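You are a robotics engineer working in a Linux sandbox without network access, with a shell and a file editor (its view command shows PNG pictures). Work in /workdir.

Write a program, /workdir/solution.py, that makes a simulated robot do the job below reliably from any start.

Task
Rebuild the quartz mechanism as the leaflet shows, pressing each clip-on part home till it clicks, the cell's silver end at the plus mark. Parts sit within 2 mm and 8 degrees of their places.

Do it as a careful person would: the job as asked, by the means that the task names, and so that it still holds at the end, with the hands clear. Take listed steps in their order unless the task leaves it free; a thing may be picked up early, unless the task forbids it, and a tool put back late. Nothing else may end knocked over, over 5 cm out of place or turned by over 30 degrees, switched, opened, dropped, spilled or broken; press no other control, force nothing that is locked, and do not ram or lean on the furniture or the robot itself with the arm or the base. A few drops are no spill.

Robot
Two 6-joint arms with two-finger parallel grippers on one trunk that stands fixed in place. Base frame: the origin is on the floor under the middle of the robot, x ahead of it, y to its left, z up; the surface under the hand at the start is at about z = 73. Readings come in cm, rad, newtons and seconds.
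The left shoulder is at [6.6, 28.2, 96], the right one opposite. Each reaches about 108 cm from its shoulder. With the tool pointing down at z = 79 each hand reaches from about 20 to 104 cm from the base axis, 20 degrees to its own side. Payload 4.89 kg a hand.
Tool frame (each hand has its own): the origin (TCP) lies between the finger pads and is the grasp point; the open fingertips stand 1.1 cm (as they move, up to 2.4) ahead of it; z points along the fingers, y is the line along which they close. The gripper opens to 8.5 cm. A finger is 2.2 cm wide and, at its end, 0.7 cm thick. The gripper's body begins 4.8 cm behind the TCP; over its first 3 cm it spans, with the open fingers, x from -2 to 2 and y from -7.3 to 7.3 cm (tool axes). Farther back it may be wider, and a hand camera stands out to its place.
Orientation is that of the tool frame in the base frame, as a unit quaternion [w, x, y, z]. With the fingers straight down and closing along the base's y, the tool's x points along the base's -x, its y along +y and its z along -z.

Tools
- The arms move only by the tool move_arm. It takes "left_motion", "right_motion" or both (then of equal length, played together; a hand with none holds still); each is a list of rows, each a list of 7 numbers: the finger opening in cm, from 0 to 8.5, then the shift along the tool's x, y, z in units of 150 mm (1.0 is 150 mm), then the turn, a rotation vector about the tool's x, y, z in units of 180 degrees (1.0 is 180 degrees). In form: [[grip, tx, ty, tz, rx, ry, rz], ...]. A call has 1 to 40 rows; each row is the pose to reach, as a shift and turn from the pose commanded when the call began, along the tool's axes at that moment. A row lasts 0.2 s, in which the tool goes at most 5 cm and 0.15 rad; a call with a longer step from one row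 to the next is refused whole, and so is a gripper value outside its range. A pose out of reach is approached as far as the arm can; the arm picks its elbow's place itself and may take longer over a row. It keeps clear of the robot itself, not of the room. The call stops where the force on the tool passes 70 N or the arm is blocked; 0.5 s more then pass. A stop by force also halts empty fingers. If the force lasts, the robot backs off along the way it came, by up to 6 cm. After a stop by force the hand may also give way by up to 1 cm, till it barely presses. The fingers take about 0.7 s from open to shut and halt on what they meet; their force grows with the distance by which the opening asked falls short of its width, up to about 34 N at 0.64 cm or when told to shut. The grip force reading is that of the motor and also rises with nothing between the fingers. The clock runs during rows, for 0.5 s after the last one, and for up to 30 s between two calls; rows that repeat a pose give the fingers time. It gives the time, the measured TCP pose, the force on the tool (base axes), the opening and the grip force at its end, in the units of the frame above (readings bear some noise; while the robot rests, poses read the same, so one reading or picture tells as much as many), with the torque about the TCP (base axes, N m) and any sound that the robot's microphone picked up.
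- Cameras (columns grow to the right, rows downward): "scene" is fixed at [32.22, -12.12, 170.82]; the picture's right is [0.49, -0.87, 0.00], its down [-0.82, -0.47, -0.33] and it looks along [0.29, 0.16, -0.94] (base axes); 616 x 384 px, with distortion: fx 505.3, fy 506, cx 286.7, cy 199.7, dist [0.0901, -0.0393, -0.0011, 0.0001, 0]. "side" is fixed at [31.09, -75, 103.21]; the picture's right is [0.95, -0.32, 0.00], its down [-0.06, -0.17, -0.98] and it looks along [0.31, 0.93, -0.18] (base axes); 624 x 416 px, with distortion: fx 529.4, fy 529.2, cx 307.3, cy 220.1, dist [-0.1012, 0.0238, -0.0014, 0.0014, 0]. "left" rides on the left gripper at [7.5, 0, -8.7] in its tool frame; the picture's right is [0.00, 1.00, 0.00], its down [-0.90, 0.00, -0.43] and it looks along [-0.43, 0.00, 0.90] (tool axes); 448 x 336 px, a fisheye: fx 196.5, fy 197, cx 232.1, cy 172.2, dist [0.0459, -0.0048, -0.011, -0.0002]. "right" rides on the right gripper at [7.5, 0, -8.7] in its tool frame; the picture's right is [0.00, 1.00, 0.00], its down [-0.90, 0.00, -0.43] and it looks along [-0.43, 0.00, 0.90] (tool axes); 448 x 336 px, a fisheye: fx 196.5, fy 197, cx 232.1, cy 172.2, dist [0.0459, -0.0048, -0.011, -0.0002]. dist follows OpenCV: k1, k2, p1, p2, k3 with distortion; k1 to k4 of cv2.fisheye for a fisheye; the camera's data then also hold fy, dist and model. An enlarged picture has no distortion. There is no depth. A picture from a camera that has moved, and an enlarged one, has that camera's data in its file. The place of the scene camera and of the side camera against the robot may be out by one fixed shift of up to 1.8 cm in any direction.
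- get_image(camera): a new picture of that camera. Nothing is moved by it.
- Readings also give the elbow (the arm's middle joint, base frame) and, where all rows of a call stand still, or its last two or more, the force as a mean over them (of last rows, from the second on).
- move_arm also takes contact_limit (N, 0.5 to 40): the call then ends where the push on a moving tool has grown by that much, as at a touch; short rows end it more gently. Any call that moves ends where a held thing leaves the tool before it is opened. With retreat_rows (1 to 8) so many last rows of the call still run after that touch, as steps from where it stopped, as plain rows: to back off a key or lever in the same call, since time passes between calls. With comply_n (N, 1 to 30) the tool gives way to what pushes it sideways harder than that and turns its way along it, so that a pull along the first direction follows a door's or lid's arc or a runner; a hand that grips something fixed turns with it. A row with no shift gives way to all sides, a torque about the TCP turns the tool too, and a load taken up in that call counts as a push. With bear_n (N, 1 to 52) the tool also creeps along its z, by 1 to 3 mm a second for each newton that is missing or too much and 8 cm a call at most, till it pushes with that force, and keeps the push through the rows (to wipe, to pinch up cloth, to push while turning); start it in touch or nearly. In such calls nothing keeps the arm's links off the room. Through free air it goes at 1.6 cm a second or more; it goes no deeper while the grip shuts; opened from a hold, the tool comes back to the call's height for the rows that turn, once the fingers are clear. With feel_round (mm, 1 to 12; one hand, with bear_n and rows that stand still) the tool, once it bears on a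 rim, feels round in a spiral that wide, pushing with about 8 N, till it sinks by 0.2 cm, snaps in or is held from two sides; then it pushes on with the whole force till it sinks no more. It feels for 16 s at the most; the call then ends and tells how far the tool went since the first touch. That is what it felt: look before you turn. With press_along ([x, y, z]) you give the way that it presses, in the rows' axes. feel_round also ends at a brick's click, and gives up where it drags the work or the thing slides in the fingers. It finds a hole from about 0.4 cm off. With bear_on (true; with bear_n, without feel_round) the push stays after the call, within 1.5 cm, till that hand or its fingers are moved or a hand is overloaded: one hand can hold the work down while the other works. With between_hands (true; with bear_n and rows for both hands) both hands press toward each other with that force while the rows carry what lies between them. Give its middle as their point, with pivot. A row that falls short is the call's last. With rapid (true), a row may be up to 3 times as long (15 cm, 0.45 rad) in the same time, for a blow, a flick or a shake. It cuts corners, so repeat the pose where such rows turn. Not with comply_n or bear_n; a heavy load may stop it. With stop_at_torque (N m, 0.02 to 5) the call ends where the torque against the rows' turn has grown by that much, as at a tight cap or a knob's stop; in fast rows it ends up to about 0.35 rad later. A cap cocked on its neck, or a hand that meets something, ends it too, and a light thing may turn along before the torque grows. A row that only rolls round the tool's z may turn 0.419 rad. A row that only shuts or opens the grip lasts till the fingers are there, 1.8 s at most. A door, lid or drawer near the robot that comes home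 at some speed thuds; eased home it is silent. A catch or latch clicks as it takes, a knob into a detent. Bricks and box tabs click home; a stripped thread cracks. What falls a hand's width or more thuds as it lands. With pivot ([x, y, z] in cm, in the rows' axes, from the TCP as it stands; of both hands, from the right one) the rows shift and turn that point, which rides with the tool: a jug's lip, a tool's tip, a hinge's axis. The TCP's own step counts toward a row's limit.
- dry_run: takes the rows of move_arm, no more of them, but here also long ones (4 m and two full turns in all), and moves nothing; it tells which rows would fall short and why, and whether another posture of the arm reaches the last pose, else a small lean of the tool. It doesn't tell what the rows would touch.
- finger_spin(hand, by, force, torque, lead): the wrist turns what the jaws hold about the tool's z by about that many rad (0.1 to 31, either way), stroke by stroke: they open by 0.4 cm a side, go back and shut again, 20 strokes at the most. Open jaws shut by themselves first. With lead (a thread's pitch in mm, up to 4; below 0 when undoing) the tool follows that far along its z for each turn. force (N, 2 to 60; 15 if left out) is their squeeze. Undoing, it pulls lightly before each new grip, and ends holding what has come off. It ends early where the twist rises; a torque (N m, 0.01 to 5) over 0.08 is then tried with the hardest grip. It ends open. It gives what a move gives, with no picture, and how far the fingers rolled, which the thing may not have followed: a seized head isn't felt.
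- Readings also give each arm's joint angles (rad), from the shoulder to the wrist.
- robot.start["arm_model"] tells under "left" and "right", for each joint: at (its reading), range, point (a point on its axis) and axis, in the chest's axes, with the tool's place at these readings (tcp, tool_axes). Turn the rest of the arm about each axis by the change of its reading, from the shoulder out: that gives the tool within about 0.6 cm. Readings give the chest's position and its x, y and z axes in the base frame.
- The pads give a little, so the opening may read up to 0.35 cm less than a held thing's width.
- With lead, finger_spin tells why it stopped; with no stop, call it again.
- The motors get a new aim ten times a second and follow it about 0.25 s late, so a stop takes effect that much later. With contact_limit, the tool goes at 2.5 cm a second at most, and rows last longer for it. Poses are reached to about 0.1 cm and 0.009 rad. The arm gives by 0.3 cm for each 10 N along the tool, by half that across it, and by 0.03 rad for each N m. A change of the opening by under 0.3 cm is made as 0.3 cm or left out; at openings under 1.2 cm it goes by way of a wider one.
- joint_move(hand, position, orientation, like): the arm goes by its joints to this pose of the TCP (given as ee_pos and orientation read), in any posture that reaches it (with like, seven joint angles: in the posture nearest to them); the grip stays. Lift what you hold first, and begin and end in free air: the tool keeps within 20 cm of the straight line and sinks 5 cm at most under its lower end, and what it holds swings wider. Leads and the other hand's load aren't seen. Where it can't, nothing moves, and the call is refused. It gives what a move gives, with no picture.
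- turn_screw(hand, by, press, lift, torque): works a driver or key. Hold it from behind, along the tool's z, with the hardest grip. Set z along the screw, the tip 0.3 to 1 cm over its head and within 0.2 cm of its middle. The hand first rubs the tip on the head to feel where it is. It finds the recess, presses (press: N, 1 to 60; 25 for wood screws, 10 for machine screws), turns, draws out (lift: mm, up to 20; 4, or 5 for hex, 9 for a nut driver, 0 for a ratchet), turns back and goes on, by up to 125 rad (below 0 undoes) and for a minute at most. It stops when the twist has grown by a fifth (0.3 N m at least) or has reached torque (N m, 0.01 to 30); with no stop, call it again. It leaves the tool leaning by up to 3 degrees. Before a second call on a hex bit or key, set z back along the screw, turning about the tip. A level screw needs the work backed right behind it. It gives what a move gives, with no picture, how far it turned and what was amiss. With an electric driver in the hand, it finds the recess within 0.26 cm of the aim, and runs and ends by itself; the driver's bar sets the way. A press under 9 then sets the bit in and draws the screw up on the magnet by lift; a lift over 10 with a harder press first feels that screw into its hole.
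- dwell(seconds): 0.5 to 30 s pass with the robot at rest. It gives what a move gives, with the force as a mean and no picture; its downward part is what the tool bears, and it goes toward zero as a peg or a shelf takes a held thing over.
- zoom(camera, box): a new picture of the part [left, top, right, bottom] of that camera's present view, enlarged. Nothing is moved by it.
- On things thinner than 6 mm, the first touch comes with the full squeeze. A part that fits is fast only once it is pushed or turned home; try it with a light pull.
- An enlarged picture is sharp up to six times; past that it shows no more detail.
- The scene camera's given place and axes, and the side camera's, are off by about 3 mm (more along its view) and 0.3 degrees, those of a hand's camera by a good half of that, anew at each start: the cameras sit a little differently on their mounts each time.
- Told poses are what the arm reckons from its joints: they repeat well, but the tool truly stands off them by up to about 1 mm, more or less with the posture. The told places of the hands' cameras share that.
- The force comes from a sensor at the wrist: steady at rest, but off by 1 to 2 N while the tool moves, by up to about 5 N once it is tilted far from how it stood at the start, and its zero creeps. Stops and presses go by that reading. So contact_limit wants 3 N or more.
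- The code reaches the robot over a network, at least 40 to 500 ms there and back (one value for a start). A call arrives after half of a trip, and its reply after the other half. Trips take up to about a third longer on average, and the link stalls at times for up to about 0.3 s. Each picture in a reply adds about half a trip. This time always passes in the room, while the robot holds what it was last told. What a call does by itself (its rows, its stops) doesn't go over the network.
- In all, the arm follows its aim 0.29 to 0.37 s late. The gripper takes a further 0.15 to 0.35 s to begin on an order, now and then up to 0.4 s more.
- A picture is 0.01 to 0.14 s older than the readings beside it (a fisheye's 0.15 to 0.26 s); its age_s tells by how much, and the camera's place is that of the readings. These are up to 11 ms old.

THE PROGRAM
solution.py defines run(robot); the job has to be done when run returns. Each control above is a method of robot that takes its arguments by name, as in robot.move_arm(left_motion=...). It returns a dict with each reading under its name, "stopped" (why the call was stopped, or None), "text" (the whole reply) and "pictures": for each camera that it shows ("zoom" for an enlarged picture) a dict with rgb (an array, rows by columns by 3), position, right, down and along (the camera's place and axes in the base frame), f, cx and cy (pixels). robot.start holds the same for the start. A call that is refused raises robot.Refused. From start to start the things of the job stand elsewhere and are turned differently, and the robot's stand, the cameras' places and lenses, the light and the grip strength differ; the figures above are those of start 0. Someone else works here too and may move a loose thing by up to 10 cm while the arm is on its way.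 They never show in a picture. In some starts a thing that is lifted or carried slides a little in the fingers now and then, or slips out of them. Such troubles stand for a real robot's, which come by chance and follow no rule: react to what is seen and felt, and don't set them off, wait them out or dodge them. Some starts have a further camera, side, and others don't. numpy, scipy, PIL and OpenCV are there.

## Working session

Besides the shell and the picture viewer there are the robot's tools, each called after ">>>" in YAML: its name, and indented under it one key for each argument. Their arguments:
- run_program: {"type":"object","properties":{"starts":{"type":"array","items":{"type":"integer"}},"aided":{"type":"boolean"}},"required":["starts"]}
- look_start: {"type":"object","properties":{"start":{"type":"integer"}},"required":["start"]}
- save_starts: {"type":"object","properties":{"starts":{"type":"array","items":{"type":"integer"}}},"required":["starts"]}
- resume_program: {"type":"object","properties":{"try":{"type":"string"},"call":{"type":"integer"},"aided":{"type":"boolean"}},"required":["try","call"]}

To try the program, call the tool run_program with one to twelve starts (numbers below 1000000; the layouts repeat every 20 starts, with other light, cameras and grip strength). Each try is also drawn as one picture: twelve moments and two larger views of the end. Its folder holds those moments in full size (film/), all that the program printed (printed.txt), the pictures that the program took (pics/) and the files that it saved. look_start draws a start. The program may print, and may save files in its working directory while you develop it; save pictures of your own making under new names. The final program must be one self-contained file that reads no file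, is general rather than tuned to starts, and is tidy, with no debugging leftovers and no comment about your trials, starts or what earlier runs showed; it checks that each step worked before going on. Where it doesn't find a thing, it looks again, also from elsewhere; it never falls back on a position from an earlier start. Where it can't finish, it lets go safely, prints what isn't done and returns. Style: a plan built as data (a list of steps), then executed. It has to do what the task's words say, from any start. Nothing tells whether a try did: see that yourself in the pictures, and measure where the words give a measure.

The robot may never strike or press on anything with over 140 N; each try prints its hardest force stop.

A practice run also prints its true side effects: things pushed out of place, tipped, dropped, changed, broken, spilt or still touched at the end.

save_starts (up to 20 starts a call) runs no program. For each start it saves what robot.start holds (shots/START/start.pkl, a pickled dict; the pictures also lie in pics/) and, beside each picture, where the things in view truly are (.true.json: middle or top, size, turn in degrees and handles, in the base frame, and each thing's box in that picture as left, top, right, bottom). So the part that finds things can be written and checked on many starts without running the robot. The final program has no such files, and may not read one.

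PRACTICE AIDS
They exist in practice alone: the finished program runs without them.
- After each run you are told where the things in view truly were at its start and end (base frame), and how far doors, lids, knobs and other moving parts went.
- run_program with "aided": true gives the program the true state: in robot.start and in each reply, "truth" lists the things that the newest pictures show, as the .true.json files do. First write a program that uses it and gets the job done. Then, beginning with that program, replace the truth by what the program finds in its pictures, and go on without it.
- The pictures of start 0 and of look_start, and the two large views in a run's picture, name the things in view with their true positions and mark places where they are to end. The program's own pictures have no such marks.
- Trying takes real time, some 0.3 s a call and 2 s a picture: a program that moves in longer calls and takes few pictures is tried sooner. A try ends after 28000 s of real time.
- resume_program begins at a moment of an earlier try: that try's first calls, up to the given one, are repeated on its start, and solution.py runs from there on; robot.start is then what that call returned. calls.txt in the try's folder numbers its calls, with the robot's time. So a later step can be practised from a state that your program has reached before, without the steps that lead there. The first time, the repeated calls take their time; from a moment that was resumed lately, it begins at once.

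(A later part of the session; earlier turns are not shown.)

```bash
cd /workdir && cat src/c_fitting.py src/d_hand.py
```

```text
# ---------------------------------------------------------------- fitting shapes to pictures

Fit = namedtuple("Fit", "pose support")
BINS = 8


class View:
    """A picture without distortion, and where its camera stood."""

    def __init__(self, picture, camera, shades=()):
        self.rgb, self.camera, self.shades = picture["rgb"], camera, list(shades)
        self.finger_row, self.maps = np.inf, {}
        self.f, self.centre = picture["f"], np.array([picture["cx"], picture["cy"]])
        self.eye, self.size = camera[:3, 3], np.array(self.rgb.shape[1::-1])
        self.smooth = cv2.GaussianBlur(self.rgb.astype(np.float32), (0, 0), 0.7)

    def project(self, points):
        seen = carry(inv(self.camera), points)
        return self.f * seen[..., :2] / seen[..., 2:] + self.centre

    def on_level(self, pixels, z):
        """Where the lines of sight through these pixels meet a level plane."""
        flat = (np.asarray(pixels, float) - self.centre) / self.f
        way = np.concatenate([flat, np.ones_like(flat[..., :1])], axis=-1) @ self.camera[:3, :3].T
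        return self.eye + way * (z - self.eye[2]) / way[..., 2:]

    def inside(self, pixels, margin=0):
        return ((pixels > margin) & (pixels < self.size - 1 - margin)).all(axis=-1)

    def sample(self, pixels):
        return cv2.remap(self.smooth, pixels.astype(np.float32), None, cv2.INTER_CUBIC,
                         borderMode=cv2.BORDER_REPLICATE)

    def outline(self, shape, T, shades=(), spacing=5.0):
        """The shape's edges that this view sees, as points and tangents in the shape's frame."""
        step = spacing * norm(self.eye - T[:3, 3]) / self.f
        edges = np.vstack([solid.edges(carry(inv(T), self.eye), step) for solid in shape])
        edges = edges[self.inside(self.project(carry(T, edges[:, :3])), 6)]
        return edges[~hidden(carry(T, edges[:, :3]), self.eye, [(shape, T), *shades, *self.shades])]

    def trace(self, edges, T):
        """Pixels and normals of edges in the picture."""
        pixels = self.project(carry(T, edges[:, :3]))
        ahead = self.project(carry(T, edges[:, :3] + 1e-3 * edges[:, 3:]))
        return pixels, unit(ahead - pixels)[:, ::-1] * [1, -1]

    def edge_offsets(self, pixels, normals, reach):
        """How far along each normal the picture has an edge, and how clear that is (0 to 1)."""
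        steps = np.arange(-reach - 1, reach + 1.01, 0.5)
        across = pixels[:, None] + steps[None, :, None] * normals[:, None]
        along = normals[:, None, ::-1] * [-1, 1]
        profile = sum(self.sample(across + k * along) for k in (-1.5, 0, 1.5)) / 3
        slope, steps = norm(profile[:, 2:] - profile[:, :-2], axis=2), steps[2:-2]
        left, middle, right = slope[:, :-2], slope[:, 1:-1], slope[:, 2:]
        peaks = middle * (middle >= left) * (middle > right) * np.exp(-(steps / reach) ** 2)
        best = np.arange(len(peaks)), peaks.argmax(axis=1)
        a, b, c = left[best], middle[best], right[best]
        clear = np.clip((b / (profile.mean(axis=(1, 2)) + 20) - 0.03) / 0.12, 0, 1) * (peaks[best] > 0)
        return np.where(clear > 0, steps[best[1]] + 0.25 * (a - c) / (a - 2 * b + c - 1e-6), 0), clear

    def edge_maps(self, slack):
        """For each direction, how clearly an edge runs so within slack pixels of each pixel."""
        dx, dy = (cv2.Sobel(self.smooth, -1, *order) / 8 for order in ((1, 0), (0, 1)))
        light = cv2.blur(self.smooth.mean(axis=2), (9, 9)) + 20
        angles = np.arange(BINS) * np.pi / BINS
        slopes = np.array([norm(np.cos(a) * dx + np.sin(a) * dy, axis=2) / light for a in angles])
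        whole = slopes.max(axis=0) + 1e-6
        maps = (slopes / whole) ** 8 * whole ** 2 / (whole ** 2 + 0.05 ** 2)
        disc = cv2.getStructuringElement(cv2.MORPH_ELLIPSE, (2 * slack + 1,) * 2)
        maps = [cv2.GaussianBlur(cv2.dilate(m.astype(np.float32), disc), (0, 0), 1.0) for m in maps]
        return [m - cv2.blur(m, (41, 41)) / 2 for m in maps]


def search(shape, poses, view, radius, shades=(), slack=1):
    """Each pose, shifted on its level by up to radius to where it matches best; the best first."""
    span = int(np.ceil(radius * view.f / norm(view.eye - poses[0][:3, 3])))
    if slack not in view.maps:
        view.maps[slack] = view.edge_maps(slack)
    maps = [np.pad(m, span) for m in view.maps[slack]]
    found = []
    for T in poses:
        edges = view.outline(shape, T, shades)
        if len(edges) < 8:
            found.append(Fit(T, -1.0))
            continue
        pixels, normals = view.trace(edges[::1 + len(edges) // 250], T)
        bins = np.round(np.arctan2(normals[:, 1], normals[:, 0]) * BINS / np.pi).astype(int) % BINS
        score = sum(maps[k][v:v + 2 * span + 1, u:u + 2 * span + 1]
                    for k, (u, v) in zip(bins, np.round(pixels).astype(int))) / len(bins)
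        shift = np.array(np.unravel_index(score.argmax(), score.shape))[::-1] - span
        middle = carry(T, edges[:, :3].mean(axis=0))
        moved = view.on_level(view.project(middle) + shift, middle[2]) - middle
        found.append(Fit(twist(moved) @ T, float(score.max())))
    return sorted(found, key=lambda match: -match.support)


def best_of(fits):
    return max(fits, key=lambda match: match.support)


def fit(shape, T, views, play, shades=(), reaches=(6, 4, 3, 2.5, 2, 2), prior=None, frame=None):
    """The pose at which the shape's edges lie on the pictures'.

    It may leave the prior pose by about play (three shifts, three turns), reckoned in the given
    frame. The support is the share of the edges that the pictures bear out.
    """
    prior = T if prior is None else prior
    frame = prior if frame is None else frame
    local = inv(frame) @ prior
    state, stiffness = untwist(inv(frame) @ T @ inv(local)), np.maximum(play, 1e-5) ** -2.0
    for count, reach in enumerate(reaches):
        if count % 3 == 0:
            outlines = [(view, view.outline(shape, T, shades)) for view in views]
            outlines = [(view, edges) for view, edges in outlines if len(edges)]
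        if not outlines:
            return Fit(T, 0.0)
        slopes, offsets, clear = [], [], []
        for view, edges in outlines:
            pixels, normals = view.trace(edges, T)
            seen = carry(inv(view.camera) @ T, edges[:, :3])
            pull = np.column_stack([normals, -(normals * seen[:, :2]).sum(axis=1) / seen[:, 2]])
            pull = view.f / seen[:, 2:] * pull @ view.camera[:3, :3].T @ frame[:3, :3]
            lever = carry(inv(frame) @ T, edges[:, :3]) - state[:3]
            slopes.append(np.hstack([pull, np.cross(lever, pull)]))
            for kept, more in zip((offsets, clear), view.edge_offsets(pixels, normals, reach)):
                kept.append(more)
        slopes, offsets, clear = np.vstack(slopes), np.concatenate(offsets), np.concatenate(clear)
        change = np.zeros(6)
        for _ in range(4):
            weights = clear / (1 + ((offsets - slopes @ change) / (0.3 * reach)) ** 2) ** 2 / 4
            change = np.linalg.solve(slopes.T @ (slopes * weights[:, None]) + np.diag(stiffness),
                                     slopes.T @ (weights * offsets) - stiffness * state)
        state = state + change
        T = frame @ twist(state[:3], state[3:]) @ local
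    borne_out = np.minimum(3 * clear, 1) * (np.abs(offsets - slopes @ change) < 0.9)
    return Fit(T, float(borne_out.mean()))
# ---------------------------------------------------------------- one arm and its camera

class Trouble(Exception):
    """A step that did not work out."""


def camera_pose(picture):
    axes = np.column_stack([picture["right"], picture["down"], picture["along"]])
    return twist(picture["position"], Rotation.from_matrix(axes).as_rotvec())


class Hand:
    """Poses are those of the upright hand frame: `at` as measured, `aim` as commanded."""

    def __init__(self, robot, side):
        self.robot, self.side, self.sign = robot, side, 1 if side == "left" else -1
        self.grip, self.idle, self.clicked = 8.5, np.zeros(3), False
        self.read(robot.start)
        self.aim = self.at
        self.lens = robot.start["pictures"][side]
        self.mount = inv(self.at) @ camera_pose(self.lens)
        self.pivot = np.array(robot.start["arm_model"][side]["point"][0][:2])

    def read(self, reply):
        w, x, y, z = reply[self.side + "_orientation"]
        self.at = twist(reply[self.side + "_ee_pos"], Rotation.from_quat([x, y, z, w]).as_rotvec()) @ UPRIGHT
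        self.gap = max(reply[self.side + "_finger_gap"], 0.0)
        self.force = np.array(reply.get(self.side + "_mean force", reply[self.side + "_contact_force"])) - self.idle

    def send(self, poses, **options):
        """One call through these poses. Tells whether it was stopped."""
        steps = [untwist(UPRIGHT @ inv(self.aim) @ T @ UPRIGHT) for T in poses]
        rows = [[float(v) for v in (self.grip, *step[:3] / 15, *step[3:] / np.pi)] for step in steps]
        reply = self.robot.move_arm(**{self.side + "_motion": rows}, **options)
        self.read(reply)
        for sound in re.findall("snap|click|pop", "".join(re.findall("(?m)^heard.*", reply["text"].lower()))):
            self.clicked = sound != "pop"
        self.aim = self.at if reply["stopped"] else poses[-1]
        return bool(reply["stopped"])

    def twist_of(self, T):
        """The wrist's turn at a pose, from the middle of its range."""
        way = T[:2, 3] - self.pivot
        pan = np.arctan2(way[1], way[0]) + self.sign * np.arcsin(min(13.8 / norm(way), 1))
        return wrap(yaw_of(T) - pan - np.pi)

    def line(self, start, end, step=4.5):
        """Poses along a straight line; the wrist turns through the middle of its range."""
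        turn = wrap(yaw_of(end) - yaw_of(start))
        if abs(turn) > 0.3 or norm(end[:3, 3] - start[:3, 3]) > 6:
            turn += 2 * np.pi * np.round((self.twist_of(end) - self.twist_of(start) - turn) / (2 * np.pi))
        shift = end[:3, 3] - start[:3, 3]
        lean = untwist(inv(start) @ pose(yaw=-turn) @ end)[3:]
        count = int(np.ceil(max(norm(shift) / step, (abs(turn) + norm(lean)) / 0.145, 1)))
        poses = []
        for share in np.arange(1, count + 1) / count:
            T = pose(yaw=share * turn) @ start @ twist(turn=share * lean)
            T[:3, 3] = start[:3, 3] + share * shift
            poses.append(T)
        return poses

    def go(self, *stations, grip=None, step=4.5, rest=0):
        """Through free air by way of these poses. At a rest the readings are taken as the truth."""
        self.grip = self.grip if grip is None else grip
        poses = [self.aim]
        for T in stations:
            poses += self.line(poses[-1], T, step) if not np.allclose(T, poses[-1]) else []
        poses = (poses[1:] or poses) + poses[-1:] * rest
        while poses:
            turned = [norm(untwist(inv(self.aim) @ T)[3:]) > 2.8 for T in poses[:40]] + [True]
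            batch, poses = poses[:turned.index(True)], poses[turned.index(True):]
            if self.send(batch) or norm(self.at[:3, 3] - batch[-1][:3, 3]) > 0.8:
                self.aim = self.at
                raise Trouble(f"the {self.side} arm was stopped on its way")
        if rest:
            miss = untwist(inv(self.aim) @ self.at)
            trust = 1.0 if norm(miss[:3]) > 0.17 else 0.5
            self.aim = self.aim @ twist(trust * miss[:3], trust * miss[3:])
            self.idle, self.force = self.idle + self.force, np.zeros(3)

    def settle(self, T, within=0.08, **options):
        """To a pose in free air, once more if the arm comes to rest too far from it."""
        for _ in range(3):
            self.go(T, rest=2, **options)
            if norm(self.at[:3, 3] - T[:3, 3]) <= within:
                return

    def lower(self, T, limit=4.0):
        """Slowly to a pose, or till it touches. Tells whether it did."""
        return self.send(self.line(self.aim, T, 0.45), contact_limit=limit)

    def rise(self, height, rest=0):
        """Straight up, slowly at first."""
        slowly = self.line(self.aim, pose(z=0.6) @ self.aim, 0.3)
        self.go(*slowly, pose(z=height) @ self.aim, step=2.0, rest=rest)

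    def press(self, force):
        """Down in small steps till a click, or till the push reaches this force. Then it eases off."""
        start = self.at[2, 3]
        for _ in range(int(force / 5) + 3):
            if self.clicked or self.force[2] > force or self.at[2, 3] < start - 0.6:
                break
            if self.send([twist((*(0.012 * self.force[:2]), -0.25)) @ self.aim] * 3):
                break
        self.send(self.line(self.aim, twist(self.at[:3, 3] - self.aim[:3, 3] + (0, 0, 0.02)) @ self.aim) * 2)

    def fingers(self, grip):
        self.grip = grip
        self.send([self.aim] * 2)

    def let_go(self):
        """Opens just enough to leave a thing where it is."""
        held = self.gap
        for more in (0.4, 0.7, 1.2):
            self.fingers(min(max(held + more, 0.25 + more), 8.5))
            if self.gap > held + 0.15:
                return
        raise Trouble(f"the {self.side} hand did not open")

    def holds(self, width):
        return self.grip == 0 and max(width - 0.36, 0.06) < self.gap < width + 0.16

    def pixels(self, points):
        """Where points in the base frame lie in the whole fisheye picture."""
        seen, k = carry(inv(self.at @ self.mount), points), self.lens["dist"]
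        off = norm(seen[..., :2], axis=-1, keepdims=True) + 1e-9
        angle = np.arctan2(off, seen[..., 2:])
        bent = angle * np.polyval([*k[::-1], 1], angle ** 2)
        return seen[..., :2] / off * bent * (self.lens["f"], self.lens["fy"]) + (self.lens["cx"], self.lens["cy"])

    def look(self, point, radius):
        """An enlarged picture of what lies within radius of the point."""
        size = np.array(self.lens["rgb"].shape[1::-1])
        distance = norm(np.asarray(point) - (self.at @ self.mount)[:3, 3])
        half = np.clip(self.lens["f"] * np.arctan(radius / distance), 30, 110)
        middle = np.clip(self.pixels(point), half, size - half)
        reply = self.robot.zoom(camera=self.side, box=[float(v) for v in (*middle - half, *middle + half)])
        view = View(reply["pictures"]["zoom"], self.at @ self.mount, [(finger_shape(self.gap), self.at)])
        view.finger_row = view.project(carry(self.at, (PAD_HALF + 0.1, 0, -0.1 - tip_depth(self.gap))))[1]
        return view

    def calibrate(self):
        """Finds the camera's true place on its mount from the pads it sees. Tells whether it did."""
        view = self.look(carry(self.at, (0, 0, -0.8)), 2.3)
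        view.shades = []
        pads = [pad_lines(self.gap, side) for side in (-1, 1)]
        start = search(pads[0] + pads[1], [self.at], view, 0.8, slack=3)[0].pose
        start = fit(pads[0] + pads[1], start, [view], [0.5] * 3 + [0] * 3, reaches=(14, 10, 8, 6, 4, 3)).pose
        fits = [fit(pad, start, [view], [0.5] * 3 + [0] * 3, reaches=(4, 3, 2, 2)) for pad in pads]
        shifts = [(inv(self.at) @ found.pose)[:3, 3] for found in fits]
        if min(found.support for found in fits) < 0.45 or norm(shifts[0] - shifts[1]) > 0.2:
            return False
        self.mount = twist(-np.mean(shifts, axis=0)) @ self.mount
        return True
```

```bash
cd /workdir && cat src/e_parts.py src/f_finding.py
```

```text
# ---------------------------------------------------------------- how each part is held and seated

def tips(x, y, z, heading, pitch=0.0, roll=0.0):
    """A place for the point between the fingertips; heading is the camera's side, in degrees."""
    return pose(x, y, z, np.radians(heading)) @ twist(turn=np.radians([roll, pitch, 0]))


def hand_at(fingertips, gap):
    return fingertips @ pose(z=tip_depth(gap))


# seat: its place in the housing. grip: the fingertips in its own frame. width: between the pads.
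# entry: how far over its seat it first meets its pins or slot. teeth: how many a round part has.
# push: where shut fingers can press it. clips: whether it clicks home. drop: how far over its seat
# it is let go. hang: how it turns between the pads. backed: the housing has to be held against it.
Part = namedtuple("Part", "seat grip width entry teeth push clips drop hang backed",
                  defaults=(None, None, False, 0.03, np.eye(4), False))


def gear(name, heading, teeth):
    x, y, z = ARBORS[name]
    entry = (3.4 if name == "green gear" else 1.8) - z
    return Part(pose(x, y, z), tips(0, 0, 1.4 - z, heading), 0.56, entry, teeth)


def contact(side):
    return Part(pose(side * 2.692, 3.351), tips(0, 0.3, 1.36, -90), 0.128, 0.485, clips=True,
                push=tips(side * 0.33, 0, 1.8, -90), hang=about((0, 0, 1.55), (0, -side * 0.085, 0)))


PARTS = {
    "stator plate": Part(pose(-3.9, -1.475), tips(0, 0.68, 0.07, -90, -18), 0.96, 0.81, drop=0.62),
    "rotor": gear("rotor", -50, 0),
    "copper coil": Part(pose(-3.9, -1.475, 0.145), tips(0, 0.6, 0.72, -90), 1.0, 0.67),
    "circuit card": Part(pose(-0.7, 0.661), tips(1.95, 0, 1.4, 180), 0.166, 0.485, clips=True,
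                         push=tips(0, 0.4, 1.85, 180)),
    "white gear": gear("white gear", -128, 40),
    "yellow gear": gear("yellow gear", -52, 46),
    "blue gear": gear("blue gear", -58, 43),
    "green gear": gear("green gear", -160, 26),
    "red gear": gear("red gear", -60, 49),
    "bridge plate": Part(pose(*BRIDGE_MIDDLE, 1.935), tips(0.6, -1.2, -0.25, -90), 7.6, 0.43, clips=True,
                         push=tips(0.4, -0.2, 0.296, -90)),
    "silver contact": contact(-1),
    "gold contact": contact(1),
    "smoky cover": Part(pose(0, -1.8, RIM), tips(0, 0, 1.1, 0), 5.88, 0.71, clips=True, push=tips(0, 0, 2.1, -90)),
    "hanger plate": Part(pose(0, 5.397), tips(0, 0.8, -0.4, -90), 3.0, 0.6, clips=True, backed=True,
                         push=tips(0, 1.05, 0.135, -90)),
    "setting wheel": Part(pose(2.9, -0.337, 2.62), tips(0, 0, 0.4, -90), 1.5, 0.78, teeth=0, clips=True,
                          push=tips(0, 0, 1.13, -90)),
    "red cell": Part(pose(0, 3.351, 0.6), tips(0, 0, 0.4, 0), 1.44, 0.9, clips=True, push=tips(0, 0, 1.44, -90)),
}
LOOSE = ["red cell", "yellow gear", "white gear", "setting wheel", "rotor", "smoky cover"]


def phases(name, T):
    """The pose, turned through the ways in which a gear's teeth may stand."""
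    teeth = PARTS[name].teeth
    return [T @ pose(yaw=2 * np.pi * k / 5 / teeth) for k in range(5)] if teeth else [T]
# ---------------------------------------------------------------- finding things on the table

TABLE = 73.0
CELLS, CORNER, PLAN_SIZE = 6.0, np.array([24.0, -42.0]), (456, 564)
LAYERS = (0.15, 1.1, 2.1)

# Brightness, redness and blueness, as logarithms relative to the table's wood.
TINTS = {"wood": (0, 0, 0), "smoke": (-0.35, 0.05, 0), "white": (0.4, -0.2, 0.28), "dark": (-0.65, -0.18, 0.26),
         "yellow": (0.2, -0.09, -0.34), "blue": (0.1, -0.43, 0.56), "green": (-0.1, -0.55, -0.06),
         "red": (-0.1, 0.5, 0.25), "copper": (-0.45, 0.42, -0.38)}
TINT_SPREAD = np.array([0.13, 0.06, 0.06], np.float32)


def disc(r):
    return ring_edge(0, 0, r, 0, r / 3)[:, :2]


def oblong(x0, x1, y0, y1):
    return box(x0, x1, y0, y1, 0, 0).outline


# How things look from above: patches of tint, how high they lie over the thing's foot, and the
# turns to try, in degrees.
Mark = namedtuple("Mark", "patches height turns")
ANY_TURN, FACING = range(0, 360, 10), range(-130, -49, 2)
MARKS = {
    "housing": Mark([("dark", oblong(-5, 5, -4.75, 4.8)), ("white", oblong(-7.2, -5.3, -5.3, 5.3)),
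                     ("white", oblong(5.3, 7.2, -5.3, 5.3))], 0, FACING),
    "leaflet": Mark([("white", oblong(-21, 21, 0, 0.8)), ("wood", oblong(-21, 21, -2, -0.3)),
                     ("wood", oblong(-24, -21.3, 0, 1)), ("wood", oblong(21.3, 24, 0, 1))], 0.15, FACING),
    "stator plate": Mark([("white", SHAPES["stator plate"][0].outline)], 0.15, ANY_TURN),
    "copper coil": Mark([("copper", oblong(-0.45, 0.45, -1.05, 1.05))], 0.6, ANY_TURN[:18]),
    "bridge plate": Mark([("dark", SHAPES["bridge plate"][0].outline)], 0.25, ANY_TURN),
    "hanger plate": Mark([("white", SHAPES["hanger plate"][0].outline)], 0.15, ANY_TURN),
    "blue gear": Mark([("blue", disc(1.3))], 0.15, [0]),
    "red gear": Mark([("red", disc(1.5))], 0.15, [0]),
    "green gear": Mark([("green", disc(0.8))], 0.15, [0]),
    "red cell": Mark([("red", oblong(-2.42, 1.36, -0.7, 0.7)), ("white", oblong(1.4, 2.45, -0.6, 0.6))],
                     1.0, ANY_TURN),
    "yellow gear": Mark([("yellow", disc(1.4))], 0.15, [0]),
    "white gear": Mark([("white", disc(1.2))], 0.15, [0]),
    "setting wheel": Mark([("dark", disc(0.78))], 1.0, [0]),
    "rotor": Mark([("dark", disc(0.38))], 1.0, [0]),
    "smoky cover": Mark([("smoke", oblong(-5.03, 5.03, -2.94, 2.94))], 1.5, range(0, 180, 6)),
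}


BENCH = oblong(-70, 35, -24, 50)  # its top, from the jig that is fixed on it


def board_mark(board, names):
    """A board looks like the parts that are still on it."""
    patches = [(tint, outline + at[:2]) for name, at in BOARDS[board].items() if name in names and name in MARKS
               for tint, outline in MARKS[name].patches]
    return Mark(patches, 2.1, FACING)


def tint_shares(view):
    """How much each pixel looks like each tint; None if the view shows too little of the table."""
    r, g, b = np.log(view.smooth + 4).transpose(2, 0, 1)
    colour = np.dstack([(r + g + b) / 3, r - g, b - g])
    wood = (np.abs(colour[..., 1] - 0.24) < 0.15) & (np.abs(colour[..., 2] + 0.28) < 0.18)
    if wood.mean() < 0.1:
        return None
    wood &= colour[..., 0] > np.percentile(colour[wood, 0], 90) - 0.5
    colour -= np.median(colour[wood], axis=0)
    light, weight = (cv2.blur(np.float32(m), (201, 201)) for m in (colour[..., 0] * wood, wood))
    colour[..., 0] -= light / (weight + 0.05)
    misfit = (((colour[:, :, None] - np.float32(list(TINTS.values()))) / TINT_SPREAD) ** 2).sum(axis=3)
    shares = np.exp((misfit.min(axis=2, keepdims=True) - misfit) / 2)
    return shares / shares.sum(axis=2, keepdims=True)


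def stencil(outlines, size, origin):
    """The share of each cell of a plan that these outlines cover."""
    image = np.zeros(size, np.uint8)
    for outline in outlines:
        corners = np.round((outline * CELLS + origin)[:, ::-1] * 16).astype(np.int32)
        cv2.fillPoly(image, [corners], 255, cv2.LINE_8, 4)
    return np.float32(image / 255)


def mean_under(image, mask):
    return cv2.filter2D(image, -1, mask / mask.sum(), borderType=cv2.BORDER_CONSTANT).clip(0, 1)


class TablePlan:
    """The tints of the table as seen from above, at several heights; all views agree at the true one."""

    def __init__(self, views):
        cells = np.dstack(np.meshgrid(*map(np.arange, PLAN_SIZE), indexing="ij")) / CELLS + CORNER
        seen = [(view, shares) for view in views if (shares := tint_shares(view)) is not None]
        self.views, self.layers = views, []
        for height in LAYERS:
            points = np.dstack([cells, np.full(PLAN_SIZE, TABLE + height)])
            total = np.zeros((*PLAN_SIZE, len(TINTS)), np.float32)
            for view, shares in seen:
                pixels = view.project(points)
                clear = view.inside(pixels) & (pixels[..., 1] < view.finger_row)
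                column, row = np.round(pixels[clear]).astype(int).T
                total[clear] += view.f * shares[row, column]
            total /= total.sum(axis=2, keepdims=True) + 1e-6
            self.layers.append(dict(zip(TINTS, total.transpose(2, 0, 1).copy())))

    def scores(self, mark, turn):
        """How well the mark, turned so, fits at each place: (the height of its foot, scores) for each layer."""
        half = int(max(norm(outline, axis=1).max() for _, outline in mark.patches) * CELLS) + 8
        tints = [tint for tint, _ in mark.patches]
        masks = [stencil([outline @ pose(yaw=turn)[:2, :2].T], (2 * half + 1,) * 2, half)
                 for _, outline in mark.patches]
        near, far = (cv2.dilate(sum(masks), cv2.getStructuringElement(cv2.MORPH_ELLIPSE, (k, k))) > 0
                     for k in (3, 11))
        for height, layer in zip(LAYERS, self.layers):
            if height > mark.height - 0.5:
                score = np.mean([np.sqrt(mean_under(layer[tint], mask)) for tint, mask in zip(tints, masks)], 0) ** 2
                if "wood" not in tints:
                    ground = layer["wood"] + layer["smoke"] * ("smoke" not in tints)
                    score *= mean_under(ground, np.float32(far & ~near))
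                yield TABLE + max(round(height - mark.height), 0), score

    def find(self, mark, count=1):
        """The poses at which the mark fits best, each with a score from 0 to 1."""
        best, stance = np.zeros(PLAN_SIZE, np.float32), np.zeros((*PLAN_SIZE, 2))
        for turn in np.radians(mark.turns):
            for foot, score in self.scores(mark, turn):
                stance[score > best], best = (foot, turn), np.maximum(best, score)
        found = []
        for _ in range(count):
            cell = np.unravel_index(best.argmax(), PLAN_SIZE)
            found.append(Fit(pose(*(np.array(cell) / CELLS + CORNER), *stance[cell]), float(best[cell])))
            cv2.circle(best, (int(cell[1]), int(cell[0])), int(2 * CELLS), 0, -1)
        return found

    def likeness(self, shape, T):
        """How well the views bear out the edges of a shape that stands about there."""
        supports = []
        for view in self.views:
            pixel = view.project(carry(T, (0, 0, 0.5)))
            if view.inside(pixel, 15) and pixel[1] < view.finger_row - 10:
                start = search(shape, [T], view, 0.7)[0].pose
                supports.append(fit(shape, start, [view], [0.3, 0.3, 0.05, 0, 0, 0.1], reaches=(3, 2, 2)).support)
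        return np.mean(supports or [0.4])

    def region(self, outlines, T):
        return stencil([outline @ T[:2, :2].T + T[:2, 3] for outline in outlines], PLAN_SIZE, -CORNER * CELLS)

    def keep_to(self, outline, T):
        """Forgets all that lies outside an outline."""
        inside = self.region([outline], T)
        for layer in self.layers:
            for image in layer.values():
                image *= inside

    def erase(self, outlines, T):
        """Makes what has been accounted for look like bare wood."""
        gone = cv2.dilate(self.region(outlines, T), np.ones((7, 7))) > 0
        for layer in self.layers:
            for tint, image in layer.items():
                image[gone] = tint == "wood"
```

```bash
cd /workdir && cat src/g_seeing.py
```

```text
# ---------------------------------------------------------------- where everything is

SEEN = 0.4


def hole_contrast(view, cover):
    """How much the place of the cover's hole differs, all round, from the plastic beside it."""
    rings = np.array([[ring_edge(*COVER_HOLE, r, 2.05, r * np.pi / 8)[:, :3] for r in radii]
                      for radii in ((0.08, 0.14, 0.2), (0.39, 0.45, 0.51))])
    contrasts = []
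    for shift in product((-0.08, 0, 0.08), (-0.08, 0, 0.08), [0]):
        inner, outer = (np.log(view.sample(pixels).mean(axis=0) + 4)
                        for pixels in view.project(carry(cover, rings + shift)))
        contrasts.append(np.percentile(norm(inner - outer, axis=1), 30))
    return max(contrasts)


class Scene:
    """The poses of the things, and the ways to measure them in pictures."""

    def __init__(self):
        self.where, self.placed, self.in_vain = {}, [], []
        self.board_of = {name: board for board, names in BOARDS.items() for name in names}

    def seat(self, name):
        return self.where["housing"] @ PARTS[name].seat

    def middle(self, name):
        return carry(self.where[name], (0, 0, 0.6))

    def built(self):
        """What stands in the housing and may hide something."""
        return [(SHAPES[name], self.seat(name)) for name in self.placed if name != "smoky cover"]

    def obstacles(self, *left_out):
        """Points on all that stands on the bench."""
        return np.vstack([cloud(SHAPES[name], T) for name, T in self.where.items()
                          if name not in (*left_out, "leaflet")])

    def leaflet(self):
        return cloud(SHAPES["leaflet"], self.where["leaflet"], 0.8)

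    def set_board(self, board, T):
        self.where[board] = T
        for name, home in self.board_of.items():
            if home == board:
                self.where[name] = T @ pose(*BOARDS[board][name])

    def read_plan(self, plan):
        """Finds all that is still to be fitted. Gives the names of what it does not find."""
        for name in ("housing", "leaflet"):
            if name not in self.where:
                found = plan.find(MARKS[name])[0]
                if found.support < 0.35:
                    return [name]
                height = TABLE + FLOOR_HEIGHT * (name == "housing")
                self.where[name] = pose(*found.pose[:2, 3], height, yaw_of(found.pose))
        plan.keep_to(BENCH, self.where["housing"])
        plan.erase([JIG[0].outline, oblong(-1.5, 1.5, 4, 7.9 if "hanger plate" in self.placed else 5.9)],
                   self.where["housing"])
        plan.erase([oblong(-21, 21, 0, 30)], self.where["leaflet"])
        missing = []
        for board in BOARDS:
            names = [name for name, home in self.board_of.items() if home == board]
            mark = board_mark(board, names)
            if mark.patches:
                found = plan.find(mark)[0]
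                if found.support > 0.3:
                    self.set_board(board, found.pose)
                elif board not in self.where:
                    missing.append(board)
                    continue
            slots = [SLOTS[name][0].outline + BOARDS[board][name][:2] for name in names if name in SLOTS]
            plan.erase([outline for _, outline in mark.patches] + slots, self.where[board])
        for name in dict.fromkeys([*LOOSE, *PARTS]):
            if name not in self.placed and name not in self.board_of:
                found = self.likeliest(name, plan)
                if found.support < 0.12:
                    missing.append(name)
                    self.where.pop(name, None)
                else:
                    self.where[name] = found.pose
                    plan.erase([outline for _, outline in MARKS[name].patches], found.pose)
        return missing

    def likeliest(self, name, plan):
        """Where a loose part matches best by tint and by outline; places tried in vain count less."""
        found = [Fit(None, 0.0)]
        for T, score in plan.find(MARKS[name], 4) if name in MARKS else []:
            if score > 0.2:
                score *= plan.likeness(SHAPES[name], T) * 0.7 ** self.times_in_vain(name, T[:2, 3])
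                found.append(Fit(T, score))
        return best_of(found)

    def doubt(self, name):
        """A part was not found where it was thought to be."""
        at = self.where[name][:2, 3]
        if name in MARKS and self.times_in_vain(name, at):
            self.board_of.pop(name, None)
        self.in_vain.append((name, at))

    def times_in_vain(self, name, at):
        return sum(other == name and norm(place - at) < 1.5 for other, place in self.in_vain)

    def rests(self, name):
        """The ways in which a part may lie about where it was last seen."""
        T = self.where[name]
        if name in self.board_of or T[2, 3] > TABLE and self.inside("housing", T, 0, JIG[1]):
            return [T]
        T, edge, heights = pose(*T[:2, 3], TABLE, yaw_of(T)), 2.8 if name == "red cell" else 1.2, {0.0}
        for other in (*BOARDS, "smoky cover"):
            if other in self.where and other not in (name, *self.placed) and self.inside(other, T, edge):
                heights.add(self.where[other][2, 3] - TABLE + SHAPES[other][0].z1)
                heights -= {0.0} if self.inside(other, T, -edge) else set()
        for board, places in BOARDS.items():
            if name in places and norm(carry(self.where[board], places[name])[:2] - T[:2, 3]) < 1.5:
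                heights.add(places[name][2])
        rests = [pose(z=height) @ T for height in heights]
        if name == "red cell" and len(heights) > 1:
            rests += [T @ twist((0, 0, 0.55), (0, lean, 0)) for lean in (-0.22, 0.22)]
        return rests

    def inside(self, other, T, margin, block=None):
        half = (block or SHAPES[other][0]).outline.max(axis=0)
        return (np.abs(carry(inv(self.where[other]), T[:3, 3])[:2]) < half + margin).all()

    def measure(self, name, view):
        """Measures a part where it waits. Tells whether it is there."""
        shape, before = SHAPES[name], self.where[name]
        if name in SLOTS:
            found = self.measure_in_slot(name, view)
        else:
            turns = [0] if PARTS[name].teeth is not None else np.radians([-8, -4, 0, 4, 8])
            starts = [P @ pose(yaw=turn) for T in self.rests(name) for P in phases(name, T) for turn in turns]
            play = [0.3, 0.3, 0.06, 0.002, 0.03 if name == "red cell" else 0.002, 0.1]
            found = best_of(fit(shape, start.pose, [view], play) for start in search(shape, starts, view, 1.0)[:3])
        if found.support < SEEN:
            return False
        T = found.pose
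        if name == "smoky cover":
            T = max((T, T @ pose(yaw=np.pi)), key=lambda P: hole_contrast(view, P))
        if name in self.board_of:
            board, turn = self.board_of[name], wrap(yaw_of(T) - yaw_of(before)) * (radius_of(name) > 1.8)
            self.set_board(board, pose(*T[:2, 3], 0, turn) @ pose(*-before[:2, 3]) @ self.where[board])
        self.where[name] = T
        return True

    def measure_in_slot(self, name, view):
        """A thin part leans in its slot. Gives the pose in which it would stand upright there."""
        plate, axis = SHAPES[name][0], np.array([1, 0, 0] if name == "circuit card" else [0, 1, 0])
        starts = [self.where[name] @ pose(yaw=turn) for turn in np.radians([-4, 0, 4])]
        tried = []
        for lean in (-0.09, 0, 0.09):
            leaning = [Turned(plate, about((0, 0, 0.33), axis * lean))]
            start = search(SLOTS[name] + leaning, starts, view, 0.9)[0].pose
            tried.append((fit(SLOTS[name] + leaning, start, [view], [0.3, 0.3, 0.04, 0, 0, 0.05]), leaning))
        found, leaning = max(tried, key=lambda pair: pair[0].support)
        there = fit(leaning, found.pose, [view], [0.05, 0.05, 0, *(axis * 0.03)], [(SLOTS[name], found.pose)])
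        return Fit(found.pose, min(found.support, there.support))

    def measure_held(self, name, hand, held, view):
        """Fits a part in the hand's frame; it may have slid since it was last seen there."""
        shape, pads = SHAPES[name], hand.at @ pose(z=0.2 - tip_depth(hand.gap))
        roll, spin = 0.03 if "contact" in name else 0.003, 0.05 if PARTS[name].teeth else 0.01
        starts = [hand.at @ held]
        if PARTS[name].teeth is not None:
            starts = [search(shape, phases(name, starts[0]), view, 0.25)[0].pose]
        elif "contact" in name:
            starts = [starts[0] @ about((0, 0, 1.55), (0, turn, 0)) for turn in (-0.08, -0.04, 0, 0.04, 0.08)]
        near = best_of(fit(shape, T, [view], [0.1, 0.05, 0.03, roll, 0.02, spin], frame=pads) for T in starts)
        starts = [P for down in (0, 0.25, 0.5) for pitch in np.radians([-12, -6, 0, 6, 12])
                  for P in phases(name, pads @ twist((0, 0, -down), (0, pitch, 0)) @ inv(pads) @ near.pose)]
        slid = best_of(fit(shape, start.pose, [view], [0.3, 0.05, 0.3, roll, 0.15, spin], prior=near.pose, frame=pads)
                       for start in search(shape, starts, view, 0.6)[:2])
        found = slid if slid.support > near.support + 0.15 else near
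        return Fit(inv(hand.at) @ found.pose, found.support)

    def measure_housing(self, views, shades=()):
        """Measures the housing on its jig, looking farther if it is not where it was."""
        before, shades = self.where["housing"], [*self.built(), *shades]
        for radius, turns in ((0.35, [0]), (1.2, range(-8, 9, 2))):
            start = search(HOUSING, [before @ pose(yaw=np.radians(turn)) for turn in turns], views[0], radius, shades)
            found = fit(HOUSING, start[0].pose, views, [0.1, 0.1, 0.05, 0.002, 0.002, 0.01], shades,
                        reaches=(8, 6, 4, 3, 2, 2))
            if found.support > SEEN:
                self.where["housing"] = pose(*found.pose[:2, 3], TABLE + FLOOR_HEIGHT, yaw_of(found.pose))
                return pose(*found.pose[:3, 3], yaw_of(found.pose))
        raise Trouble("the housing is not to be seen")

    def is_seated(self, name, view):
        shape, seat = SHAPES[name], self.seat(name)
        shades = [*self.built(), (HOUSING, self.where["housing"])]
        start = search(shape, phases(name, seat), view, 0.15, shades)[0].pose
        found = fit(shape, start, [view], [0.1, 0.1, 0.05, 0.01, 0.01, 0.05], shades)
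        return found.support > SEEN - 0.1 and norm(found.pose[:3, 3] - seat[:3, 3]) < 0.3
```

```bash
cd /workdir && cat src/h_work.py src/i_plan.py
```

```text
# ---------------------------------------------------------------- the work

TRAVEL, LOOKOUT = 83.4, 109.0
FEELING = [(0, 0)] * 2 + [far * np.array(way) for far in (0.08, 0.16) for way in ((1, 0), (-1, 0), (0, 1), (0, -1))]


class Workshop:
    """The steps of the job. Each raises Trouble if it did not work."""

    def __init__(self, robot):
        self.hands = [Hand(robot, side) for side in ("right", "left")]
        self.scene, self.hand = Scene(), None
        self.held = self.source = self.home = self.backing = None

    # ---- getting about

    def travel(self, hand, goal, **options):
        """To a pose from above, keeping low and going round the leaflet."""
        start, end = above(hand.aim, TRAVEL), above(goal, TRAVEL)
        leaflet, back = self.scene.leaflet(), -self.scene.where["leaflet"][:3, 1]
        needed = min(2.5, *(clearance(leaflet, T, 0, 8.5) - 0.2 for T in (start, end)))
        detours = [[twist(far * back) @ T for T in ends]
                   for far in (6, 12, 20) for ends in ([start], [end], [start, end])]
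        for detour in ([], *detours, [above(start, LOOKOUT), above(end, LOOKOUT)]):
            route = [start, *detour, end]
            if all(clearance(leaflet, T, 0, 8.5) > needed
                   for a, b in zip(route, route[1:]) for T in hand.line(a, b, 2.0)):
                break
        hand.go(*route, goal, **options)

    def park(self, hand):
        self.travel(hand, pose(42, 42 * hand.sign, 103, np.pi))

    def choose_hand(self, name):
        """Takes the arm that has to stretch least, and gets the other one out of its way."""
        places = [self.scene.where[name][:2, 3], self.scene.where["housing"][:2, 3]]

        def stretch(hand):
            across = max(-hand.sign * places[0][1] - 20, 0)
            return max(norm(place - hand.pivot) for place in places) + 20 * across - 4 * (hand is self.hand)

        chosen = min(self.hands, key=stretch)
        if self.hand not in (None, chosen):
            self.park(self.hand)
        self.hand = chosen
        return chosen

    def clear_hands(self, _=None):
        if self.hand:
            self.park(self.hand)
        self.hand = None

    # ---- looking round

    def check_cameras(self, _):
        for hand in self.hands:
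            for x in (49.5, 45, 54, 41):
                hand.go(above(hand.aim, LOOKOUT), pose(x, 4 + 20 * hand.sign, LOOKOUT, np.pi), grip=2.0, rest=3)
                if hand.calibrate():
                    break

    def survey(self, wanted=None):
        """Looks over the whole bench, and again from elsewhere if something is missing."""
        self.clear_hands()
        for ahead, aside in ((0, 0), (-4, 7), (3, -5)):
            views = []
            for hand in self.hands:
                y = 4 + hand.sign * (20 + aside)
                for x in (49.5 + ahead, 75 + ahead):
                    hand.go(above(hand.aim, LOOKOUT), pose(x, y, LOOKOUT, np.pi), grip=8.5, rest=4)
                    views += [hand.look((x + dx, y + dy, TABLE), 13.5) for dx in (-12.5, 8.5) for dy in (-11.5, 11.5)]
                hand.go(pose(42, 42 * hand.sign, LOOKOUT, np.pi))
            missing = [name for name in self.scene.read_plan(TablePlan(views)) if name == wanted or name not in PARTS]
            if not missing:
                return
        raise Trouble("not found: " + ", ".join(missing))

    def locate_housing(self, _):
        hand, housing = self.choose_hand("housing"), self.scene.where["housing"]
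        self.travel(hand, housing @ hand_at(tips(0, 0, 7.5, -90), 8.5), grip=8.5, rest=3)
        self.scene.measure_housing([hand.look(housing[:3, 3], 8)])

    # ---- taking a part

    def grasp_of(self, name):
        """The hand's pose for taking a part, the opening to come with, and the part's pose in the hand."""
        part, T, hand = PARTS[name], self.scene.where[name], self.hand
        if part.teeth is not None:
            grips = [pose(yaw=turn - yaw_of(T)) @ part.grip for turn in np.radians(np.arange(0, 360, 10))]
        elif name in ("red cell", "smoky cover"):
            grips = [part.grip, part.grip @ pose(yaw=np.pi)]
        else:
            grips = [part.grip]
        T = T if name == "red cell" else pose(*T[:3, 3], yaw_of(T))
        near, leaflet = self.scene.obstacles(name, self.scene.board_of.get(name)), self.scene.leaflet()
        near = near[norm(near[:, :2] - T[:2, 3], axis=1) < 12]

        def merit(choice):
            grasp, opening, _ = choice
            room = min(clearance(near, grasp, part.width, opening), clearance(leaflet, grasp, 0, 3) - 1, 0.6)
            wrist = abs(hand.twist_of(grasp))
            return room + 0.4 * (opening - part.width) - 0.1 * wrist - 5 * (wrist > 2.85)

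        return max(((T @ hand_at(grip, part.width), min(part.width + more, 8.5), inv(hand_at(grip, part.width)))
                    for grip in grips for more in (1.0, 0.6)), key=merit)

    def sight(self, name):
        """Goes over a part and measures it; surveys the bench again if it is gone."""
        for _ in range(3):
            if name in self.scene.where:
                hand = self.choose_hand(name)
                for higher in (0, 1.5):
                    grasp = self.grasp_of(name)[0]
                    hover = above(pose(z=2.5) @ grasp, TABLE + 7.6)
                    self.travel(hand, pose(z=higher) @ hover, grip=8.5 if PARTS[name].width > 2 else 3.0, rest=3)
                    if self.scene.measure(name, hand.look(self.scene.middle(name), radius_of(name) + 1.5 + higher)):
                        return hand
                self.scene.doubt(name)
            self.survey(name)
        raise Trouble(f"the {name} is not to be found")

    def take(self, name):
        if self.held is not None:
            return
        part, hand = PARTS[name], self.sight(name)
        grasp, opening, held = self.grasp_of(name)
        if abs(wrap(yaw_of(grasp) - yaw_of(hand.aim))) > 0.25:
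            self.travel(hand, above(grasp, TABLE + 7.6))
        hand.go(above(grasp, hand.aim[2, 3]), grip=opening)
        ready = pose(z=1.3) @ grasp
        if hand.aim[2, 3] - ready[2, 3] > 1.6 and hand.lower(ready):
            raise Trouble(f"the way down to the {name} is blocked")
        hand.settle(ready, 0.1)
        if hand.lower(grasp) and hand.at[2, 3] > grasp[2, 3] + 0.2:
            raise Trouble(f"the fingers met something over the {name}")
        if abs(hand.at[2, 3] - grasp[2, 3]) > 0.08:
            hand.send([pose(z=np.clip(grasp[2, 3] - hand.at[2, 3], -0.2, 0.2)) @ hand.aim] * 2)
        hand.fingers(0)
        if not hand.holds(part.width):
            raise Trouble(f"the fingers missed the {name}")
        self.source, hand.clicked = grasp @ held, False
        self.held = twist(carry(inv(hand.at), grasp[:3, 3]) * (1, 0, 1)) @ held @ part.hang
        self.scene.board_of.pop(name, None)
        hand.rise(2.5)
        self.check_hold(name)

    def check_hold(self, name):
        if not self.hand.holds(PARTS[name].width):
            raise Trouble(f"the {name} is not in the fingers")

    def look_in_hand(self, name):
        self.check_hold(name)
        hand = self.hand
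        view = hand.look(carry(hand.at @ self.held, (0, 0, 0.4)), radius_of(name) + 1.5)
        return view, self.scene.measure_held(name, hand, self.held, view)

    def over_bare_wood(self, name):
        """A pose near the housing in which the camera sees nothing else behind the held part."""
        hand, housing = self.hand, self.scene.where["housing"]
        T = above(self.seated_hand(name, housing), TRAVEL)
        eye, middle = (T @ hand.mount)[:3, 3], carry(T @ self.held, (0, 0, 0.6))
        leaflet, enough = self.scene.leaflet(), 1.2 * radius_of(name) + 1.6
        clutter = np.vstack([self.scene.obstacles(name), leaflet[leaflet[:, 2] < middle[2]]])
        shrink = (middle[2] - eye[2]) / (clutter[:, 2:] - eye[2])

        def merit(shift):
            room = norm(eye + (clutter - shift - eye) * shrink - middle, axis=1).min()
            return min(room, enough) - 0.04 * norm(shift)

        shifts = [housing[:3, :3] @ shift for shift in product(range(-16, 17), range(-13, 5), [0])]
        for spot in (twist(shift) @ T for shift in sorted(shifts, key=merit, reverse=True)):
            within_reach = norm(spot[:2, 3] - hand.pivot) < 84 and hand.sign * spot[1, 3] > -20
            if within_reach and clearance(leaflet, spot, 0, 8.5) > 2.5:
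                return spot
        return T

    def examine(self, name):
        """Measures how the part sits in the fingers."""
        self.travel(self.hand, self.over_bare_wood(name), rest=3)
        _, found = self.look_in_hand(name)
        if found.support < SEEN - 0.1:
            raise Trouble(f"the {name} is not to be seen in the fingers")
        self.held = found.pose

    # ---- fitting it

    def seated_hand(self, name, housing):
        """The hand's pose when the part that it holds is home."""
        part, held = PARTS[name], self.held
        if part.teeth is not None:
            held = held @ pose(yaw=-yaw_of(held) - yaw_of(part.grip))
        return housing @ part.seat @ inv(held)

    def line_up(self, name):
        """Brings the part just over its seat. If it seems to have slid on the way, it is examined anew."""
        part, hand, scene = PARTS[name], self.hand, self.scene
        hover = max(part.entry + 0.5, {"stator plate": 2.6, "rotor": 2.6, "smoky cover": 3.2}.get(name, 0))
        for again in (True, False):
            self.travel(hand, pose(z=hover) @ self.seated_hand(name, scene.where["housing"]), rest=3)
            view, found = self.look_in_hand(name)
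            if not again or norm((found.pose - self.held)[:3, 3]) < 0.1:
                break
            self.examine(name)
        views = [hand.look(scene.where["housing"][:3, 3], 7.5), view]
        self.home = self.seated_hand(name, scene.measure_housing(views, [(SHAPES[name], hand.at @ self.held)]))
        ready = pose(z=part.entry + 0.25) @ self.home
        if hover > part.entry + 0.8:
            hand.go(above(self.home, hand.aim[2, 3]))
            if hand.lower(ready):
                raise Trouble(f"the way down is blocked for the {name}")
        hand.settle(ready, 0.07)

    def insert(self, name):
        """Sets the part on its pins or into its slot, feeling round the place that the camera gives."""
        part, hand, home = PARTS[name], self.hand, self.home
        deepest = max(part.entry - 0.45, part.drop - 0.08)
        heights = [*part.entry + np.array([0.25, 0.25, 0.05, -0.1]), part.entry / 2 + deepest / 2, deepest, deepest]
        for x, y in FEELING:
            hand.send([twist(home[:3, :3] @ (x, y, 0) + (0, 0, height)) @ home for height in heights])
            self.check_hold(name)
            if hand.clicked or hand.at[2, 3] - home[2, 3] < max(part.entry - 0.17, part.drop + 0.13):
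                break
            hand.send([pose(z=part.entry + 0.25 - deepest) @ hand.aim])
        else:
            raise Trouble(f"the {name} does not go in")
        end = twist((*(0.012 * hand.force[:2]), part.drop - deepest)) @ hand.aim
        if end[2, 3] < hand.aim[2, 3] - 0.3:
            hand.lower(end, 8.0)
        else:
            hand.send([end] * 2)

    def back_up(self, name):
        """The other hand holds the housing down by its cover."""
        other = next(hand for hand in self.hands if hand is not self.hand)
        touch = self.scene.where["housing"] @ hand_at(tips(-3 * other.sign, -3, 2.5, -90, roll=35 * other.sign), 0)
        other.go(pose(z=3.4) @ touch @ pose(z=15), grip=0)
        self.backing = other
        other.go(pose(z=1.4) @ touch, step=2.5, rest=1)
        if not other.lower(pose(z=-0.3) @ touch):
            raise Trouble("the other hand does not feel the cover")
        other.send([pose(z=-0.25) @ other.aim] * 3)

    def stand_back(self, _=None):
        if self.backing:
            other, self.backing = self.backing, None
            other.go(pose(z=1.5) @ other.aim, pose(z=1.5) @ other.aim @ pose(z=15))
            self.park(other)

    def press_held(self, name):
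        """A thin part is kept in the fingers till it has clicked."""
        self.hand.press(18 if name in SLOTS else 24)
        if name in SLOTS and not self.hand.clicked:
            raise Trouble(f"the {name} did not click")

    def release(self, name):
        self.hand.let_go()
        self.held, self.scene.where[name] = None, self.scene.seat(name)
        self.hand.rise(3.0)

    def press_home(self, name):
        """If it has not clicked yet, shut fingers press on its middle."""
        hand = self.hand
        if not hand.clicked:
            touch = self.scene.seat(name) @ hand_at(PARTS[name].push, 0)
            hand.go(above(hand.aim, touch[2, 3] + 3), pose(z=3) @ touch, grip=0)
            hand.settle(pose(z=1) @ touch)
            hand.lower(pose(z=-0.3) @ touch)
            hand.press(44)
            hand.rise(3.0)
        if not hand.clicked:
            raise Trouble(f"the {name} did not click")

    def inspect(self, name):
        hand, seat = self.hand, self.scene.seat(name)
        hand.go(hand.aim, grip=8.5, rest=4)
        seen = self.scene.is_seated(name, hand.look(carry(seat, (0, 0, 0.4)), radius_of(name) + 1.5))
        if not (seen or hand.clicked):
            raise Trouble(f"the {name} is not in its seat")
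        self.scene.placed.append(name)

    # ---- after trouble

    def recover(self, name):
        """Lifts the hands clear; a part that is not properly held is let go."""
        self.stand_back()
        hand = self.hand
        if hand:
            if not (self.held is not None and hand.holds(PARTS[name].width)):
                self.held = None
                if hand.grip == 0:
                    hand.let_go()
            hand.rise(max(TRAVEL - hand.aim[2, 3], 1.0), rest=1)

    def put_back(self, name):
        """Sets what is still held down where it came from."""
        if self.held is not None:
            self.travel(self.hand, pose(z=2.5) @ self.source @ inv(self.held))
            self.hand.lower(self.source @ inv(self.held))
            self.hand.let_go()
            self.held = None
            self.hand.rise(3.0)
# ---------------------------------------------------------------- the plan

Step = namedtuple("Step", "action subject")
ATTEMPTS = 5


def make_plan():
    """The steps in order. After trouble, work goes back to the first step with the same subject."""
    plan = [Step("check_cameras", "cameras"), Step("survey", "bench"), Step("locate_housing", "bench")]
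    for name, part in PARTS.items():
        actions = [("take", True), ("examine", True), ("line_up", True), ("insert", True), ("back_up", part.backed),
                   ("press_held", part.clips), ("release", True), ("press_home", part.clips),
                   ("stand_back", part.backed), ("inspect", True)]
        plan += [Step(action, name) for action, needed in actions if needed]
    return plan + [Step("clear_hands", "hands")]


def run(robot):
    shop, plan, failures = Workshop(robot), make_plan(), Counter()

    def attempt(action, subject):
        try:
            getattr(shop, action)(subject)
            return True
        except (Trouble, robot.Refused) as trouble:
            print(f"{action} ({subject}): {trouble}")
            return False

    index = 0
    while index < len(plan):
        action, subject = plan[index]
        if attempt(action, subject):
            index += 1
            continue
        failures[subject] += 1
        attempt("recover", subject)
        if failures[subject] == ATTEMPTS:
            attempt("put_back", subject)
            attempt("clear_hands", subject)
            break
        index = [step.subject for step in plan].index(subject)
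    left = [name for name in PARTS if name not in shop.scene.placed]
    print("Not fitted: " + ", ".join(left) if left else "The mechanism is rebuilt.")
```

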